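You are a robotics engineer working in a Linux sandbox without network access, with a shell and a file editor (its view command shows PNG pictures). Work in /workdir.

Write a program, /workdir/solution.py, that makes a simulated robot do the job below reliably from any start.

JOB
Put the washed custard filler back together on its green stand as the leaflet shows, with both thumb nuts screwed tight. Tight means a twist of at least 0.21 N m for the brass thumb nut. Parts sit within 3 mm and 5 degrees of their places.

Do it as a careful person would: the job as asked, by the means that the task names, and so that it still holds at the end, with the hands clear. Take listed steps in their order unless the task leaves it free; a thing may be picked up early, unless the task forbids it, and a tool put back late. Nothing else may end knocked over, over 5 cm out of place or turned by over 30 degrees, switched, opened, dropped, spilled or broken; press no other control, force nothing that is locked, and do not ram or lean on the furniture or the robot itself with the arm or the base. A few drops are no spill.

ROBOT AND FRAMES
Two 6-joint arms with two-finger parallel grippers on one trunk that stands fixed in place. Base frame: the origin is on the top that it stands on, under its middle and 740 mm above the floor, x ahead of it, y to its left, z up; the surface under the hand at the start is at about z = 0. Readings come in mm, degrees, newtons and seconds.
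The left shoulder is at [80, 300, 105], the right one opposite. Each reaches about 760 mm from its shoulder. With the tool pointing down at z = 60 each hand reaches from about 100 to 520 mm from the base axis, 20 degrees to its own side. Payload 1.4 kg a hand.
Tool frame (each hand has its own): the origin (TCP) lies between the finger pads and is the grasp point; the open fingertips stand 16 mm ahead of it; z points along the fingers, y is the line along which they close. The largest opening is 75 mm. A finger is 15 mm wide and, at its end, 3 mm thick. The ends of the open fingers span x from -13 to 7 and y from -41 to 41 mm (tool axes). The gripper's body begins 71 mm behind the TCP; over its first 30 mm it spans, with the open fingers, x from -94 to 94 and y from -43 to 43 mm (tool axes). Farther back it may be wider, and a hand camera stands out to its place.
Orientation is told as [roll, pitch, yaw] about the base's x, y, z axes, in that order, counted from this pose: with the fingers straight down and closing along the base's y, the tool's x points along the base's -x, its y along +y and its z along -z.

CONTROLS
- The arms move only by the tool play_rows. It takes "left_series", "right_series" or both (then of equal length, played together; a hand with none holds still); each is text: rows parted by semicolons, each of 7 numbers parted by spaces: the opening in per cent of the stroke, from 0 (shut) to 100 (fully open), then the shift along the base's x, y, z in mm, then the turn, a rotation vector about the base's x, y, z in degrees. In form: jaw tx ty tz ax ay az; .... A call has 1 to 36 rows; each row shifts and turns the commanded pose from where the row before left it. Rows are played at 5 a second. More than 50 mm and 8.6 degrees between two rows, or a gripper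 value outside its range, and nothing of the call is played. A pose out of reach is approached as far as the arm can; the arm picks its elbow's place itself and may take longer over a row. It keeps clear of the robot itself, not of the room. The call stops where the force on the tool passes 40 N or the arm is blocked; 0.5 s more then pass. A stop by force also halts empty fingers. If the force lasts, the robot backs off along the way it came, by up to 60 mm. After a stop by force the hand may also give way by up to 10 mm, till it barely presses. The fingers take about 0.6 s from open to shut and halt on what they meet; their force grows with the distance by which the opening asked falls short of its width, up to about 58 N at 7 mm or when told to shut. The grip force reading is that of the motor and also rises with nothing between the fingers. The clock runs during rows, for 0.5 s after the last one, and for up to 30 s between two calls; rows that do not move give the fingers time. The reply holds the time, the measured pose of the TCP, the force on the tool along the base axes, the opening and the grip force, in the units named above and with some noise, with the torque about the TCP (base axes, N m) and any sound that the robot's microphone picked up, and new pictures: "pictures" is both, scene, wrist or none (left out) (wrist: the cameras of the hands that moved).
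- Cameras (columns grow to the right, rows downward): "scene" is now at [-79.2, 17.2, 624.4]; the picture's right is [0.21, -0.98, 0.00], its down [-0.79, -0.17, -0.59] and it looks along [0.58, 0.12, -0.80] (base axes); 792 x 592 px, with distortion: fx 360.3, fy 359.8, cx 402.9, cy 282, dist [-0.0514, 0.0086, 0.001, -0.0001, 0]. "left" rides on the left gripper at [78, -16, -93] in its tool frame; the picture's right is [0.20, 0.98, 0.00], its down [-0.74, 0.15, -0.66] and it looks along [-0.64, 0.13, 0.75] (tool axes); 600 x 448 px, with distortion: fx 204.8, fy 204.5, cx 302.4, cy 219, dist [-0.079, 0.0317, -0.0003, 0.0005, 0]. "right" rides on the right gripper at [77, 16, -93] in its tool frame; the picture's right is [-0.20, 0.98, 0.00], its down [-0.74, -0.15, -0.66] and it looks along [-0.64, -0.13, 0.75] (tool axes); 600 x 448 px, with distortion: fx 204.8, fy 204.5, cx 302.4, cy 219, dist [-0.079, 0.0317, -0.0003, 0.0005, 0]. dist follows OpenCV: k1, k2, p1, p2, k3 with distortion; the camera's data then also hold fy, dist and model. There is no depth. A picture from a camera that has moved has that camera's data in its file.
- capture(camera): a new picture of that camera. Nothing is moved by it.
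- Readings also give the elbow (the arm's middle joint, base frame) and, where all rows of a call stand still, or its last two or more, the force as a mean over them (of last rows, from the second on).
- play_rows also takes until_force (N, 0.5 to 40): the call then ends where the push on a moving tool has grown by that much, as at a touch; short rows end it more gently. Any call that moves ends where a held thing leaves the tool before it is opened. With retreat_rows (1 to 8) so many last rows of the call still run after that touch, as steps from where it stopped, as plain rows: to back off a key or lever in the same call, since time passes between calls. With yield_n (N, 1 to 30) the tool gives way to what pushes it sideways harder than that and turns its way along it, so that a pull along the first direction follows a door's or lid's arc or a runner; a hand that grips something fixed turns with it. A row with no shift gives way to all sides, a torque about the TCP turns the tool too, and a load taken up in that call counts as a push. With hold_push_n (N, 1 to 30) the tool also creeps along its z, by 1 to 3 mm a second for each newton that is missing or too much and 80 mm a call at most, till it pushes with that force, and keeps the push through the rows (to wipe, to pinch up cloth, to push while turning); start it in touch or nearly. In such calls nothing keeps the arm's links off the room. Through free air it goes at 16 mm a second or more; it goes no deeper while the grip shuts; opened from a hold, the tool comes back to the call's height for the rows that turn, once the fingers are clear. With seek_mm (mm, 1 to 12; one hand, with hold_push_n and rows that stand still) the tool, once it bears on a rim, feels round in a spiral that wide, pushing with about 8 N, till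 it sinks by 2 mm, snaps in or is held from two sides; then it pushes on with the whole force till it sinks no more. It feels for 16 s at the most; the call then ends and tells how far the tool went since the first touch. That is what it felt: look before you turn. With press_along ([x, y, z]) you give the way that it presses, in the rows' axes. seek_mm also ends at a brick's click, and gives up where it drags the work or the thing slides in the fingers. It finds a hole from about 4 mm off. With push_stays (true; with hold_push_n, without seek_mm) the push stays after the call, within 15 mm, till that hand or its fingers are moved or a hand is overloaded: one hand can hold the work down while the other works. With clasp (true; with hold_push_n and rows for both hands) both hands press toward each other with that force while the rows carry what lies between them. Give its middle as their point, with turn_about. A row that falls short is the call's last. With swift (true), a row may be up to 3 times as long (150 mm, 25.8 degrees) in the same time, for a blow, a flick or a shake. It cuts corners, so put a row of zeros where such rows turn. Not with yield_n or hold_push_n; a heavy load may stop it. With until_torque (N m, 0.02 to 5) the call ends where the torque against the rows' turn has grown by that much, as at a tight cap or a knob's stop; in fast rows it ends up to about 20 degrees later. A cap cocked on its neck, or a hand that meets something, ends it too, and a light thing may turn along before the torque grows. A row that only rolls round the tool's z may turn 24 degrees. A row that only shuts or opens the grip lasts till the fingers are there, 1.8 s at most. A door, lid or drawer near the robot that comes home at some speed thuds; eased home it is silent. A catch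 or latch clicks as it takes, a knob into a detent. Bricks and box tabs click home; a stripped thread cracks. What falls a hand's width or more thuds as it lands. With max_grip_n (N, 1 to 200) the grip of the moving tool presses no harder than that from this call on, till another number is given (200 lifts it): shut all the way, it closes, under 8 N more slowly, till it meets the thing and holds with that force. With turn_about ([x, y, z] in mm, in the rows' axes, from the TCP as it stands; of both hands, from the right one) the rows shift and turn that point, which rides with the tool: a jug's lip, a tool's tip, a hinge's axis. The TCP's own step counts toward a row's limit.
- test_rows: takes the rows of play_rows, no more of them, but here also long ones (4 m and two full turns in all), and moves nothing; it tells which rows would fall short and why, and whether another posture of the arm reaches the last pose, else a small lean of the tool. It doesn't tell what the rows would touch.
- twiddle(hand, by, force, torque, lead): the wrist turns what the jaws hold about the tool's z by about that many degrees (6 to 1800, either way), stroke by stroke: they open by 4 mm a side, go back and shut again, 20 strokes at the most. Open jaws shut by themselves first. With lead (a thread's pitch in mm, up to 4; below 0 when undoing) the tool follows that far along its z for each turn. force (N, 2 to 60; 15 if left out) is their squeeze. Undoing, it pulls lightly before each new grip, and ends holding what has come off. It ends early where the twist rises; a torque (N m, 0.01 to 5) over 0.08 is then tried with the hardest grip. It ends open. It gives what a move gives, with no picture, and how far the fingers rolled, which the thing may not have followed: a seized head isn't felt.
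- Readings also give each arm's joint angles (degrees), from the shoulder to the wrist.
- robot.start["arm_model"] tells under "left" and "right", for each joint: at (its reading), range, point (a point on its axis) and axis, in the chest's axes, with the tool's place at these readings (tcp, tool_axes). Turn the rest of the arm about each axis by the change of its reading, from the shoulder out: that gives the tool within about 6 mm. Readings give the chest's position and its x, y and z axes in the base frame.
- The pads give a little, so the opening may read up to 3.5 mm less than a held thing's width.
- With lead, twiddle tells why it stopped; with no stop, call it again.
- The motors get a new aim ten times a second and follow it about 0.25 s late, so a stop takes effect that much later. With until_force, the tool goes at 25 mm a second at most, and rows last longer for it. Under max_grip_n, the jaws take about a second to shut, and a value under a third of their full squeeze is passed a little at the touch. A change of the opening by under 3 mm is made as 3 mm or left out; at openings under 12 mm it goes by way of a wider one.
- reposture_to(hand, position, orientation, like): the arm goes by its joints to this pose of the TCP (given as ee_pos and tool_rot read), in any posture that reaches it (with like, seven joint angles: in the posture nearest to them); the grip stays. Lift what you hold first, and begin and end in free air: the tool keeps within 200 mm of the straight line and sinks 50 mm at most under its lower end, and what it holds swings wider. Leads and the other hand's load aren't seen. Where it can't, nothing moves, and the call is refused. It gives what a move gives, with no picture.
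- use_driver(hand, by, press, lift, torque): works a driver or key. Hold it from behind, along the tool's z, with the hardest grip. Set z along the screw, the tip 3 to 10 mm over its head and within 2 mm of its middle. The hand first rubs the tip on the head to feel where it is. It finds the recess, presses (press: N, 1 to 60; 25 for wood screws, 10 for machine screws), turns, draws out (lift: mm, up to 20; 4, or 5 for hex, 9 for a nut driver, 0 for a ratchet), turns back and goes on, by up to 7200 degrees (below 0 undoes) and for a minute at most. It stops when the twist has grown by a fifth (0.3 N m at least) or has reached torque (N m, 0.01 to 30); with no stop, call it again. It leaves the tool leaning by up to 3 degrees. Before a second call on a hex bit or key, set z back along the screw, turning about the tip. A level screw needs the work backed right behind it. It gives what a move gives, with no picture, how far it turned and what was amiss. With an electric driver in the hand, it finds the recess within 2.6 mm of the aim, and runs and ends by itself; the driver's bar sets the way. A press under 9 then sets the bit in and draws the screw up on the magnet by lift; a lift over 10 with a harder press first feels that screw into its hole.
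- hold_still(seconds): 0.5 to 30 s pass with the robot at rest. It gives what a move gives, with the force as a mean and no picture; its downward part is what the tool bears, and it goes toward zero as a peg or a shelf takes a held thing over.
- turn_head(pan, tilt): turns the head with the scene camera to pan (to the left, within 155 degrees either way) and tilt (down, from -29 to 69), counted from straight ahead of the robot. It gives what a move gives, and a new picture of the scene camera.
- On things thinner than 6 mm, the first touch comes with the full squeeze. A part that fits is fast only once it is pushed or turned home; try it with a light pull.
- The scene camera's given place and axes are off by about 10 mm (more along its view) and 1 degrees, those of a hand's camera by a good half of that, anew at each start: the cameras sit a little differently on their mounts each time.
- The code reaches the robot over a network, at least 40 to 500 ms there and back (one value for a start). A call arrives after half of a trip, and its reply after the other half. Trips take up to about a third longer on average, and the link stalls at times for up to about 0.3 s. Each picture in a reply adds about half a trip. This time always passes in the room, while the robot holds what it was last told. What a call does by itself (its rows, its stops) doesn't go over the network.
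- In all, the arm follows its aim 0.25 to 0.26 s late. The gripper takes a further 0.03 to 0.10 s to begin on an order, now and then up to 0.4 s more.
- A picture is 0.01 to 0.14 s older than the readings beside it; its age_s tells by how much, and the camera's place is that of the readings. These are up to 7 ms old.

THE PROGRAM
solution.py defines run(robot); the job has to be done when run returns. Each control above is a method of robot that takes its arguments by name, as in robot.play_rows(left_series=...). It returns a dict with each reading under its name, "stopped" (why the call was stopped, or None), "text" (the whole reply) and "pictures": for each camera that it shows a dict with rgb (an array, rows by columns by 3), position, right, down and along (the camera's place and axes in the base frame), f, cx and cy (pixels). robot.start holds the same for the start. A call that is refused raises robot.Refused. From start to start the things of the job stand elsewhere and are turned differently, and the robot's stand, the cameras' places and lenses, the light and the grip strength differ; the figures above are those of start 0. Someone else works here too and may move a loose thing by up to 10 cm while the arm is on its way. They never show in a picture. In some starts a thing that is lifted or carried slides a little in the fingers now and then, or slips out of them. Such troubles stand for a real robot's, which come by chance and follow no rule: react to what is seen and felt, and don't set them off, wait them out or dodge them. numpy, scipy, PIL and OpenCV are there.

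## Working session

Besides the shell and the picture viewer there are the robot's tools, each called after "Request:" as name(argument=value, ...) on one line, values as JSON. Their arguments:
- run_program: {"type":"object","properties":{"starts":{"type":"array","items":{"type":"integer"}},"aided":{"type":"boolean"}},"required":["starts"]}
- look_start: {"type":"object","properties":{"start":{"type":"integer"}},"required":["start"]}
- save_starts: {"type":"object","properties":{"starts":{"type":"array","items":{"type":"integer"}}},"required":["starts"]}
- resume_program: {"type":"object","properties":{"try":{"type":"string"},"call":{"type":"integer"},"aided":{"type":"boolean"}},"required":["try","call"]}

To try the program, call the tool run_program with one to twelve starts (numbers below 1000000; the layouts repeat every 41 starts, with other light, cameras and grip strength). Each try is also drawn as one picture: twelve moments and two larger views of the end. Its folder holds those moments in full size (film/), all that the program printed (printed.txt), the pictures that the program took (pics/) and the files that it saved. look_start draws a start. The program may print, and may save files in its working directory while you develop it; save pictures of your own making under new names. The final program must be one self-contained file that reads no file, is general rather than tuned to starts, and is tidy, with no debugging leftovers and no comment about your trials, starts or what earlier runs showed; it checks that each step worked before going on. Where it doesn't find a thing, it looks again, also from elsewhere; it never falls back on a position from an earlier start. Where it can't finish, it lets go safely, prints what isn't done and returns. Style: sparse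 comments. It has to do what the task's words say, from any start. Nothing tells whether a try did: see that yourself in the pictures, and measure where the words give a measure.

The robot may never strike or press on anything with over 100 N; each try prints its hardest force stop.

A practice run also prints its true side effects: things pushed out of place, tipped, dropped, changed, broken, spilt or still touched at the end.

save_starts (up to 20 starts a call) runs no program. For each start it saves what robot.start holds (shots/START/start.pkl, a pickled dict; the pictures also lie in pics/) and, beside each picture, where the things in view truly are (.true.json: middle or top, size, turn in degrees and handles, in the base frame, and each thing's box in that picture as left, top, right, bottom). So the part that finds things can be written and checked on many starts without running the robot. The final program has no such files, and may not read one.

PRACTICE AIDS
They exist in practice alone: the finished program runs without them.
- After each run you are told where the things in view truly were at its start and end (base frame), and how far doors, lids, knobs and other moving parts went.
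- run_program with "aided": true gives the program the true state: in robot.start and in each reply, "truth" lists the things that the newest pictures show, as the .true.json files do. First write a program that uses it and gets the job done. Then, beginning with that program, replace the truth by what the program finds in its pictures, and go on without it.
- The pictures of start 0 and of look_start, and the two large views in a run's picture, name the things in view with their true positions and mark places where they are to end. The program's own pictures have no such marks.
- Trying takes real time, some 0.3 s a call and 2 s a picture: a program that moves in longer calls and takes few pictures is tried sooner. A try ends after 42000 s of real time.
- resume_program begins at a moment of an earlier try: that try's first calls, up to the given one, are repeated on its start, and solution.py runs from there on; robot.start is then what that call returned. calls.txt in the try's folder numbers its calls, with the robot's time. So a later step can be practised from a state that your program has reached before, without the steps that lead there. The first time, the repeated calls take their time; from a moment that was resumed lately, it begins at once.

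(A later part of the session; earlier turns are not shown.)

```bash
cd /workdir && ls && wc -l src/*.py
```

```text
__pycache__
acc.py
acc2.py
all.sh
ba.py
base.py
body.py
build.py
cal.py
cal2.py
call.txt
cals.pkl
cases.py
cases2.py
crop.py
crop2.py
dbg.py
det.py
det2.py
det2s.py
drift.py
dry.py
ed.py
en.py
ends.py
final_080.py
fitkin.py
fl.py
g1.py
g2.py
g3.py
g4.py
g5.py
g6.py
g7.py
g8.py
g9.py
geo.py
grip.pkl
guard_d.pkl
guard_in.pkl
kin.py
last.sh
lib.py
lint.py
log.sh
lw.py
mo.py
mont.py
mv.py
nutatt.py
off.py
pics
pl.py
plays.py
pn.py
pp.py
pp2.py
prof.py
prof2.py
prof3.py
prof4.py
pt.py
py
runs
seat.py
seat_s.py
sfm.py
shots
sight.pkl
sim.py
solution.py
src
src_old43
src_old49
src_old50
src_old54
src_old55
src_old59
src_old61
src_old62
src_old63
src_old66
src_old71
src_old79
src_old81
start0
t1.py
t2.py
t3.py
t4.py
t5.py
t6.py
t7.py
t8.py
tab.py
tr.py
tw.py
views0.pkl
vis.py
why.py
   193 src/dev.py
   129 src/p1_geo.py
   199 src/p2_shapes.py
   279 src/p3_vision.py
   362 src/p4_rig.py
   416 src/p5_world.py
   429 src/p6_plan.py
   774 src/p7_job.py
     5 src/x0.py
    72 src/x1.py
    45 src/x2.py
     9 src/x3.py
    16 src/x8.py
  2928 total
```

```bash
cd /workdir && ls runs | grep 086 && cut -c1-200 runs/086_start205023/log.txt | head -150
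```

```text
086_start123019
086_start123022
086_start205023
086_start205027
086_start41000
086_start410010
086_start41005
086_start41006
086_start41015
086_start41036
086_start82024
086_start82031
[3 12s p1] scan head ['gasket', 'plate', 'rack', 'bar', 'valve', 'piston', 'barrel', 'nut', 'nozzle'] -> [] 12.8s
[16 99s p12] scan head ['gasket', 'plate', 'rack', 'bar', 'valve', 'piston', 'barrel', 'nut', 'nozzle'] -> [] 13.1s
[17 119s p13] examine ('bar', [525.0, -418.0, 17.0], 41, 1.3)
[19 130s p14] examine ('nut', [475.0, 116.0, 8.0], 0, 1.3)
[19 130s p14] parts [('gasket', 304, -408, 19, 1.5), ('plate', 396, -409, 16, 1.5), ('rack', 325, 202, -2, 1.6), ('bar', 519, -417, 10, 1.3), ('valve', 295, 201, 24, 2.4), ('valve', 296, 272, 24, 2.3)
[19 130s p14] checkpoint ready
[28 164s p17] pick ('gasket', 'right', [305.0, -411.0, 17.0], '-24/-11')
[35 192s p21] enter ('gasket', array([0.3, 0. , 0. ]))
[41 218s p24] lower [ 0.2 -0.5 85.6]
[44 223s p25]    q gasket True [0.92 0.87 0.84]
[44 223s p25] on_seat ('gasket', 0.0, 0.8)
[44 223s p25] checkpoint gasket
[79 264s p27] pick ('nozzle', 'right', [193.0, 44.0, -0.0], '17')
[82 276s p28] enter ('nozzle', array([-0.2, -0. , -0. ]))
[82 276s p28] lower [-0.7 -0.  74.5]
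[85 281s p29]    q nozzle True [0.79 0.56 0.88]
[85 281s p29] on_seat ('nozzle', 0.0, 15.8)
[96 305s p30] push True
[99 311s p31]    q nozzle True [0.79 0.4  0.97]
[99 311s p31] on_seat ('nozzle', 0.0, 0.7)
[109 340s p33] pick ('nozzle', 'left', [441.0, 200.0, -1.0], '17')
[112 354s p34] enter ('nozzle', array([-0.1,  0.5, -0. ]))
[112 354s p34] lower [-0.4 77.2 73. ]
[115 359s p35]    q nozzle True [0.89 0.44 0.88]
[115 359s p35] on_seat ('nozzle', 76.0, 0.8)
[166 415s p38] pick ('nozzle', 'right', [82.0, 2.0, 0.0], '24')
[169 429s p39] enter ('nozzle', array([-0.5, -0.2, -0. ]))
[169 429s p39] lower [ -1.1 -76.5  74.3]
[172 434s p40]    q nozzle False [0.16 0.31 0.73]
[173 438s p41]    q nozzle False [ 0.15 -0.11  0.43]
[175 449s p42]    q nozzle False [ 0.05 -0.02  0.72]
[175 449s p42] on_seat ('nozzle', -76.0, None)
[175 449s p42] doubt ('nozzle', [373.0, -188.0, 25.0], 'verify')
[175 449s p42] >> the nozzle is not in its place
[177 452s p43] scan hand ['nozzle'] -> ['nozzle'] 10.0s
[179 470s p44] adopt nozzle [ 371. -181.  113.] lean 146 match 1.32
[179 470s p44] scan head ['nozzle'] -> [] 9.5s
[180 485s p45] examine ('nozzle', [374.0, -180.0, 114.0], 155, 1.5)
[262 562s p47] refine nozzle False [0.25 0.36 1.  ] at [ 368.05 -219.51   91.98] lean 79.9 jump [0. 0. 0. 0. 0. 0.]
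[262 562s p47] >> the nozzle cannot be taken as planned
[331 647s p49] >> the nozzle is not in the fingers
[335 655s p50] doubt ('nozzle', [372.0, -190.0, -22.0], 'let_go')
[335 655s p50] let_go None
[335 655s p50] adopt nozzle [ 368. -174.  108.] lean 0 match 1.33
[335 655s p50] scan hand ['nozzle'] -> [] 12.7s
[336 676s p51] refine nozzle False [-0.07  0.09  0.95] at [ 368.18 -173.67   82.83] lean 0.1 jump [0. 0. 0. 0. 0. 0.]
[336 676s p51] examine ('nozzle', [374.0, -193.0, 94.0], 85, 1.0)
[341 706s p54] refine nozzle False [-0.03  0.36  0.92] at [ 374.43 -185.05   83.86] lean 0.6 jump [0. 0. 0. 0. 0. 0.]
[341 706s p54] >> the nozzle cannot be taken as planned
[344 721s p55] refine nozzle False [-0.05 -0.    0.93] at [ 531.46 -351.2     8.17] lean 77.4 jump [0. 0. 0. 0. 0. 0.]
[344 721s p55] refine nozzle False [-0.05 -0.    0.93] at [ 531.46 -351.2     8.17] lean 77.4 jump [0. 0. 0. 0. 0. 0.]
[344 721s p55] doubt ('nozzle', [507.0, -352.0, 14.0], 'reject')
[344 721s p55] >> the nozzle is not where it was
[346 726s p56] scan hand ['nozzle'] -> ['nozzle'] 5.5s
[348 738s p57] scan head ['nozzle'] -> ['nozzle'] 9.7s
[349 750s p58] scan head ['nozzle'] -> ['nozzle'] 7.3s
[350 759s p59] adopt nozzle [ 435. -202.   25.] lean 0 match 1.19
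[350 759s p59] scan head ['nozzle'] -> [] 10.4s
[351 776s p60] refine nozzle False [-0.02 -0.05  1.  ] at [ 435.14 -201.74   -0.  ] lean 0.4 jump [0. 0. 0. 0. 0. 0.]
[351 776s p60] refine nozzle False [-0.02 -0.05  1.  ] at [ 435.14 -201.74   -0.  ] lean 0.4 jump [0. 0. 0. 0. 0. 0.]
[351 776s p60] doubt ('nozzle', [435.0, -202.0, 25.0], 'reject')
[351 776s p60] examine ('nozzle', [507.0, -352.0, 14.0], 77, 1.2)
[352 782s p61] scan hand ['nozzle'] -> ['nozzle'] 8.3s
[353 799s p62] scan hand ['nozzle'] -> ['nozzle'] 8.1s
[354 811s p63] adopt nozzle [ 398. -300.   11.] lean 81 match 1.07
[354 811s p63] scan hand ['nozzle'] -> [] 6.8s
[355 824s p64] refine nozzle False [-0.05 -0.18  0.62] at [ 420.9  -289.99    7.28] lean 80.7 jump [0. 0. 0. 0. 0. 0.]
[355 824s p64] refine nozzle False [-0.05 -0.18  0.62] at [ 420.9  -289.99    7.28] lean 80.7 jump [0. 0. 0. 0. 0. 0.]
[355 824s p64] doubt ('nozzle', [398.0, -300.0, 11.0], 'reject')
[355 824s p64] examine ('nozzle', [507.0, -352.0, 14.0], 77, 1.1)
[355 824s p64] adopt nozzle [ 519. -502.   26.] lean 0 match 1.02
[355 824s p64] scan hand ['nozzle'] -> [] 5.7s
[356 836s p65] refine nozzle False [-0.01 -0.03  0.9 ] at [ 519.33 -501.52    0.4 ] lean 0.2 jump [0. 0. 0. 0. 0. 0.]
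[356 836s p65] refine nozzle False [-0.01 -0.03  0.9 ] at [ 519.33 -501.52    0.4 ] lean 0.2 jump [0. 0. 0. 0. 0. 0.]
[356 836s p65] doubt ('nozzle', [519.0, -502.0, 26.0], 'reject')
[356 836s p65] examine ('nozzle', [507.0, -352.0, 14.0], 77, 1.0)
[358 847s p66] scan head ['nozzle'] -> ['nozzle'] 9.4s
[359 858s p67] scan head ['nozzle'] -> ['nozzle'] 6.6s
[360 867s p68] scan head ['nozzle'] -> ['nozzle'] 9.4s
[361 882s p69] scan hand ['nozzle'] -> ['nozzle'] 6.3s
[362 896s p70] scan hand ['nozzle'] -> ['nozzle'] 9.9s
[363 910s p71] adopt nozzle [ 464. -405.   14.] lean 75 match 1.03
[363 910s p71] scan hand ['nozzle'] -> [] 6.2s
[364 921s p72] refine nozzle False [0.19 0.63 1.  ] at [ 487.32 -412.57    7.77] lean 74.8 jump [0. 0. 0. 0. 0. 0.]
[364 921s p72] refine nozzle False [0.19 0.63 1.  ] at [ 487.32 -412.57    7.77] lean 74.8 jump [0. 0. 0. 0. 0. 0.]
[364 921s p72] doubt ('nozzle', [464.0, -405.0, 14.0], 'reject')
[364 921s p72] examine ('nozzle', [507.0, -352.0, 14.0], 77, 1.0)
[365 930s p73] gauge True [0.8  0.62 0.45] jump [ 0.53  2.37  0.61  0.48 -0.1  -0.09] stand [ 372.66 -112.74] 0.09
[365 930s p73] adopt nozzle [ 397. -260.   96.] lean 83 match 1.09
[365 930s p73] scan hand ['nozzle'] -> [] 11.1s
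[366 946s p74] refine nozzle False [0.02 0.42 0.98] at [ 385.98 -282.76   93.06] lean 83.1 jump [0. 0. 0. 0. 0. 0.]
[366 946s p74] refine nozzle False [0.02 0.42 0.98] at [ 385.98 -282.76   93.06] lean 83.1 jump [0. 0. 0. 0. 0. 0.]
[366 946s p74] doubt ('nozzle', [397.0, -260.0, 3.0], 'reject')
[366 946s p74] examine ('nozzle', [507.0, -352.0, 14.0], 77, 1.1)
[367 953s p75] scan hand ['nozzle'] -> ['nozzle'] 7.4s
[368 968s p76] scan hand ['nozzle'] -> ['nozzle'] 8.2s
[369 983s p77] scan hand ['nozzle'] -> ['nozzle'] 5.3s
[370 996s p78] gauge True [0.74 0.29 0.37] jump [-0.88  3.39  1.11  0.47  0.1   0.1 ] stand [ 372.67 -112.71] 0.09
[370 996s p78] scan hand ['nozzle'] -> ['nozzle'] 7.1s
[372 1015s p79] scan hand ['nozzle'] -> ['nozzle'] 9.1s
[373 1028s p80] scan hand ['nozzle'] -> ['nozzle'] 7.1s
[374 1043s p81] scan hand ['nozzle'] -> ['nozzle'] 7.7s
[375 1055s p82] scan hand ['nozzle'] -> ['nozzle'] 4.2s
[376 1066s p83] scan hand ['nozzle'] -> ['nozzle'] 5.6s
[377 1076s p84] scan hand ['nozzle'] -> ['nozzle'] 4.9s
[379 1091s p85] scan hand ['nozzle'] -> ['nozzle'] 3.3s
[380 1101s p86] scan hand ['nozzle'] -> ['nozzle'] 5.8s
[380 1101s p86] >> the left hand has nowhere to look from
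[421 1140s p87] scan hand ['nozzle'] -> ['nozzle'] 5.3s
[424 1154s p88] >> the right arm was stopped: it fell short
[427 1159s p89] scan hand ['nozzle'] -> ['nozzle'] 6.0s
[429 1173s p90] scan head ['nozzle'] -> ['nozzle'] 10.4s
[430 1185s p91] scan head ['nozzle'] -> ['nozzle'] 6.8s
[431 1194s p92] scan head ['nozzle'] -> ['nozzle'] 11.7s
[432 1211s p93] scan hand ['nozzle'] -> ['nozzle'] 6.3s
[433 1224s p94] scan hand ['nozzle'] -> ['nozzle'] 7.8s
[434 1241s p95] scan hand ['nozzle'] -> ['nozzle'] 6.2s
[435 1253s p96] adopt nozzle [251.  53.  15.] lean 74 match 1.33
[435 1253s p96] scan hand ['nozzle'] -> [] 10.6s
[437 1276s p97] gauge True [0.7  0.51 0.33] jump [ 0.56 -2.3   1.44 -0.34 -0.14 -0.02] stand [ 372.66 -112.8 ] 0.09
[437 1276s p97] refine nozzle False [0.02 0.29 1.  ] at [275.78  52.12   7.98] lean 73.6 jump [0. 0. 0. 0. 0. 0.]
[437 1276s p97] refine nozzle False [0.02 0.29 1.  ] at [275.78  52.12   7.98] lean 73.6 jump [0. 0. 0. 0. 0. 0.]
[437 1276s p97] doubt ('nozzle', [251.0, 53.0, 15.0], 'reject')
[437 1276s p97] examine ('nozzle', [507.0, -352.0, 14.0], 77, 1.3)
[439 1288s p98] adopt nozzle [ 332. -395.   13.] lean 80 match 1.02
[439 1288s p98] scan hand ['nozzle'] -> [] 10.7s
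[440 1305s p99] refine nozzle False [0.04 0.11 0.98] at [ 307.6  -387.36    8.04] lean 79.5 jump [0. 0. 0. 0. 0. 0.]
[440 1305s p99] refine nozzle False [0.04 0.11 0.98] at [ 307.6  -387.36    8.04] lean 79.5 jump [0. 0. 0. 0. 0. 0.]
[440 1305s p99] doubt ('nozzle', [332.0, -395.0, 13.0], 'reject')
[440 1305s p99] examine ('nozzle', [507.0, -352.0, 14.0], 77, 1.0)
[441 1315s p100] adopt nozzle [ 407. -149.   47.] lean 152 match 1.34
[441 1315s p100] scan hand ['nozzle'] -> [] 11.2s
[442 1334s p101] refine nozzle False [0.   0.02 0.88] at [ 418.74 -149.61   69.9 ] lean 152.4 jump [0. 0. 0. 0. 0. 0.]
[442 1334s p101] refine nozzle False [0.   0.02 0.88] at [ 418.74 -149.61   69.9 ] lean 152.4 jump [0. 0. 0. 0. 0. 0.]
[442 1334s p101] doubt ('nozzle', [407.0, -149.0, -23.0], 'reject')
[442 1334s p101] examine ('nozzle', [507.0, -352.0, 14.0], 77, 1.3)
[444 1350s p102] scan hand ['nozzle'] -> ['nozzle'] 5.4s
[445 1364s p103] scan hand ['nozzle'] -> ['nozzle'] 8.4s
[447 1382s p104] scan hand ['nozzle'] -> ['nozzle'] 7.7s
[448 1394s p105] scan hand ['nozzle'] -> ['nozzle'] 4.3s
[449 1406s p106] scan hand ['nozzle'] -> ['nozzle'] 6.0s
[450 1418s p107] scan hand ['nozzle'] -> ['nozzle'] 5.0s
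[451 1430s p108] scan hand ['nozzle'] -> ['nozzle'] 3.6s
[452 1437s p109] scan hand ['nozzle'] -> ['nozzle'] 4.2s
[453 1445s p110] scan hand ['nozzle'] -> ['nozzle'] 3.1s
[454 1453s p111] scan hand ['nozzle'] -> ['nozzle'] 3.1s
[454 1453s p111] >> the left hand has nowhere to look from
[486 1486s p112] scan hand ['nozzle'] -> ['nozzle'] 5.0s
[492 1494s p112] >> the bar cannot be taken as planned
[494 1498s p113] scan hand ['nozzle'] -> ['nozzle'] 5.8s
```

```bash
cd /workdir && cut -c1-170 runs/086_start205023/log.txt | sed -n '150,420p' | grep -v "scan h" 
```

```text
[496 1511s p114] adopt nozzle [ 434. -207.   26.] lean 0 match 1.23
[497 1527s p115] refine nozzle False [-0.02 -0.    1.  ] at [ 433.61 -207.37    0.07] lean 0.4 jump [0. 0. 0. 0. 0. 0.]
[497 1527s p115] refine nozzle False [-0.02 -0.    1.  ] at [ 433.61 -207.37    0.07] lean 0.4 jump [0. 0. 0. 0. 0. 0.]
[497 1527s p115] doubt ('nozzle', [434.0, -207.0, 26.0], 'reject')
[497 1527s p115] examine ('nozzle', [507.0, -352.0, 14.0], 77, 1.2)
[499 1536s p116] adopt nozzle [ 368. -184.   95.] lean 18 match 1.21
[500 1548s p117] examine ('nozzle', [372.0, -187.0, 90.0], 18, 1.6)
[508 1580s p119] pick ('nozzle', 'left', [367.0, -191.0, 64.0], '45')
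[512 1595s p120] enter ('nozzle', array([-0.8, -0.6, -0. ]))
[512 1595s p120] lower [ -2.  -77.1  73.8]
[515 1600s p121]    q nozzle True [0.78 0.39 0.71]
[515 1600s p121] on_seat ('nozzle', -76.0, -0.2)
[515 1600s p121] checkpoint nozzle
[524 1632s p123] pick ('valve', 'right', [296.0, 131.0, 25.0], '24')
[528 1648s p124] enter ('valve', array([ 0.3, -0.1,  0. ]))
[529 1649s p124] lower [ 0.8  1.  89.2]
[532 1654s p125]    q valve True [0.76 0.83 0.61]
[532 1654s p125] on_seat ('valve', 0.0, -0.6)
[541 1683s p128] pick ('valve', 'left', [296.0, 272.0, 24.0], '17')
[545 1700s p129] enter ('valve', array([0.1, 0. , 0. ]))
[546 1702s p129] lower [ 1.2 74.7 88.1]
[549 1707s p130]    q valve True [0.8  0.75 0.62]
[549 1707s p130] on_seat ('valve', 76.0, -1.1)
[557 1735s p132] pick ('valve', 'right', [296.0, 202.0, 26.0], '31')
[560 1749s p133] enter ('valve', array([ 0.2, -0.3,  0. ]))
[560 1749s p133] lower [  0.4 -76.6  88.2]
[563 1754s p134]    q valve True [0.74 0.87 0.59]
[563 1754s p134] on_seat ('valve', -76.0, -0.5)
[563 1754s p134] checkpoint valve
[572 1782s p136] pick ('barrel', 'right', [523.0, -182.0, 1.0], '17')
[576 1796s p137] enter ('barrel', array([-0.1,  0.1, -0. ]))
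[577 1798s p137] lower [-0.6 -1.  84.1]
[580 1803s p138]    q barrel True [0.73 0.8  0.87]
[580 1803s p138] on_seat ('barrel', 0.0, -0.1)
[587 1823s p140] pick ('barrel', 'right', [257.0, -88.0, 0.0], '10')
[590 1835s p141] enter ('barrel', array([-0.4,  0.1,  0. ]))
[591 1837s p141] lower [ -1.3 -76.4  84.3]
[594 1842s p142]    q barrel True [0.78 0.7  0.87]
[594 1842s p142] on_seat ('barrel', -76.0, -0.2)
[602 1868s p144] pick ('barrel', 'left', [288.0, 365.0, 0.0], '23')
[606 1887s p145] enter ('barrel', array([-0.3,  0.4, -0. ]))
[607 1888s p145] lower [-0.9 76.6 84.7]
[610 1894s p146]    q barrel True [0.7  0.75 0.87]
[610 1894s p146] on_seat ('barrel', 76.0, -0.1)
[610 1894s p146] checkpoint barrel
[620 1928s p148] pick ('plate', 'right', [395.0, -410.0, 17.0], '-24/-1')
[626 1955s p152] enter ('plate', array([-0.1, -0.2, -0.1]))
[628 1967s p154] lower [  0.5  -0.5 146.3]
[631 1973s p155]    q plate True [0.74 0.26 0.81]
[631 1973s p155] on_seat ('plate', 0.0, 0.3)
[631 1973s p155] checkpoint plate
[639 2001s p157] pick ('nut', 'left', [475.0, 115.0, -1.0], '24')
[647 2026s p159] enter ('nut', array([ 0.7, -1. , -0. ]))
[648 2028s p159] lower [  0.7 120.4 159.1]
[651 2033s p160]    q nut True [0.87 0.71 1.  ]
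[651 2033s p160] on_seat ('nut', 122.0, -0.0)
[660 2063s p162] pick ('nut', 'right', [189.0, -393.0, -0.0], '17')
[664 2077s p163] enter ('nut', array([ 0.5, -0.6,  0. ]))
[664 2077s p163] lower [   1.  -123.3  160.6]
[667 2083s p164]    q nut True [0.89 0.49 1.  ]
[667 2083s p164] on_seat ('nut', -122.0, -0.1)
[721 2257s p166] run_down (np.False_, 'right', np.int64(120), 31, np.float64(152.47))
[723 2261s p167]    q nut True [0.72 0.76 0.93]
[723 2261s p167] on_seat ('nut', -122.0, 0.1)
[787 2478s p169] run_down (True, 'right', np.int64(120), 45, np.float64(151.5))
[789 2481s p170]    q nut True [0.69 0.46 0.86]
[789 2481s p170] on_seat ('nut', 122.0, 0.2)
[833 2551s p172] tighten 164
[835 2555s p173]    q nut True [0.8  0.53 0.93]
[835 2555s p173] on_seat ('nut', -122.0, 0.0)
[841 2569s p174] tighten 1
[843 2573s p175]    q nut True [0.81 0.47 0.83]
[843 2573s p175] on_seat ('nut', 122.0, 0.1)
[857 2598s p176] tighten 16
[859 2602s p177]    q nut True [0.78 0.51 0.93]
[859 2602s p177] on_seat ('nut', -122.0, 0.2)
[866 2619s p179] tighten 1
[868 2623s p180]    q nut True [0.77 0.46 0.83]
[868 2623s p180] on_seat ('nut', 122.0, 0.0)
[868 2623s p180] checkpoint nut
[877 2653s p182] pick ('piston', 'left', [487.0, 40.0, -2.0], '31')
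[889 2690s p185] enter ('piston', array([ 1. , -0.5,  0. ]))
[897 2704s p185] push True
[900 2711s p186]    q piston True [0.71 0.75 0.64]
[900 2711s p186] on_seat ('piston', 76.0, -0.8)
[910 2746s p188] pick ('piston', 'right', [403.0, 132.0, 1.0], '31')
[914 2762s p189] enter ('piston', array([-0.1,  0.3, -0. ]))
[923 2778s p189] push True
[926 2785s p190]    q piston True [0.7  0.73 0.65]
[926 2785s p190] on_seat ('piston', 0.0, -0.8)
[935 2812s p192] pick ('piston', 'right', [499.0, -35.0, -0.0], '31')
[939 2828s p193] enter ('piston', array([-0. ,  0.4,  0. ]))
[944 2836s p193] push True
[947 2843s p194]    q piston True [0.77 0.66 0.66]
[947 2843s p194] on_seat ('piston', -76.0, -0.9)
[947 2843s p194] checkpoint piston
[949 2852s p195] >> the bar cannot be taken as planned
[953 2860s p196] >> the bar cannot be taken as planned
[963 2884s p198] pick ('bar', 'right', [551.0, -415.0, 16.0], '-13/0fC')
[974 2919s p200] put_down None
[974 2919s p200] relay ('bar', True, [225.0, 0.0, 9.0], 0)
[983 2950s p203] pick ('bar', 'left', [222.0, 7.0, -0.0], '45/31')
[987 2968s p206] enter ('bar', array([-0. , -0.2, -0. ]))
[989 2972s p206] push True
[992 2977s p207]    q bar True [0.6  0.29 1.  ]
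[992 2977s p207] on_seat ('bar', 0.0, 0.4)
[992 2977s p207] checkpoint bar
[993 2983s p207] >> The filler is together and both nuts are tight.
```

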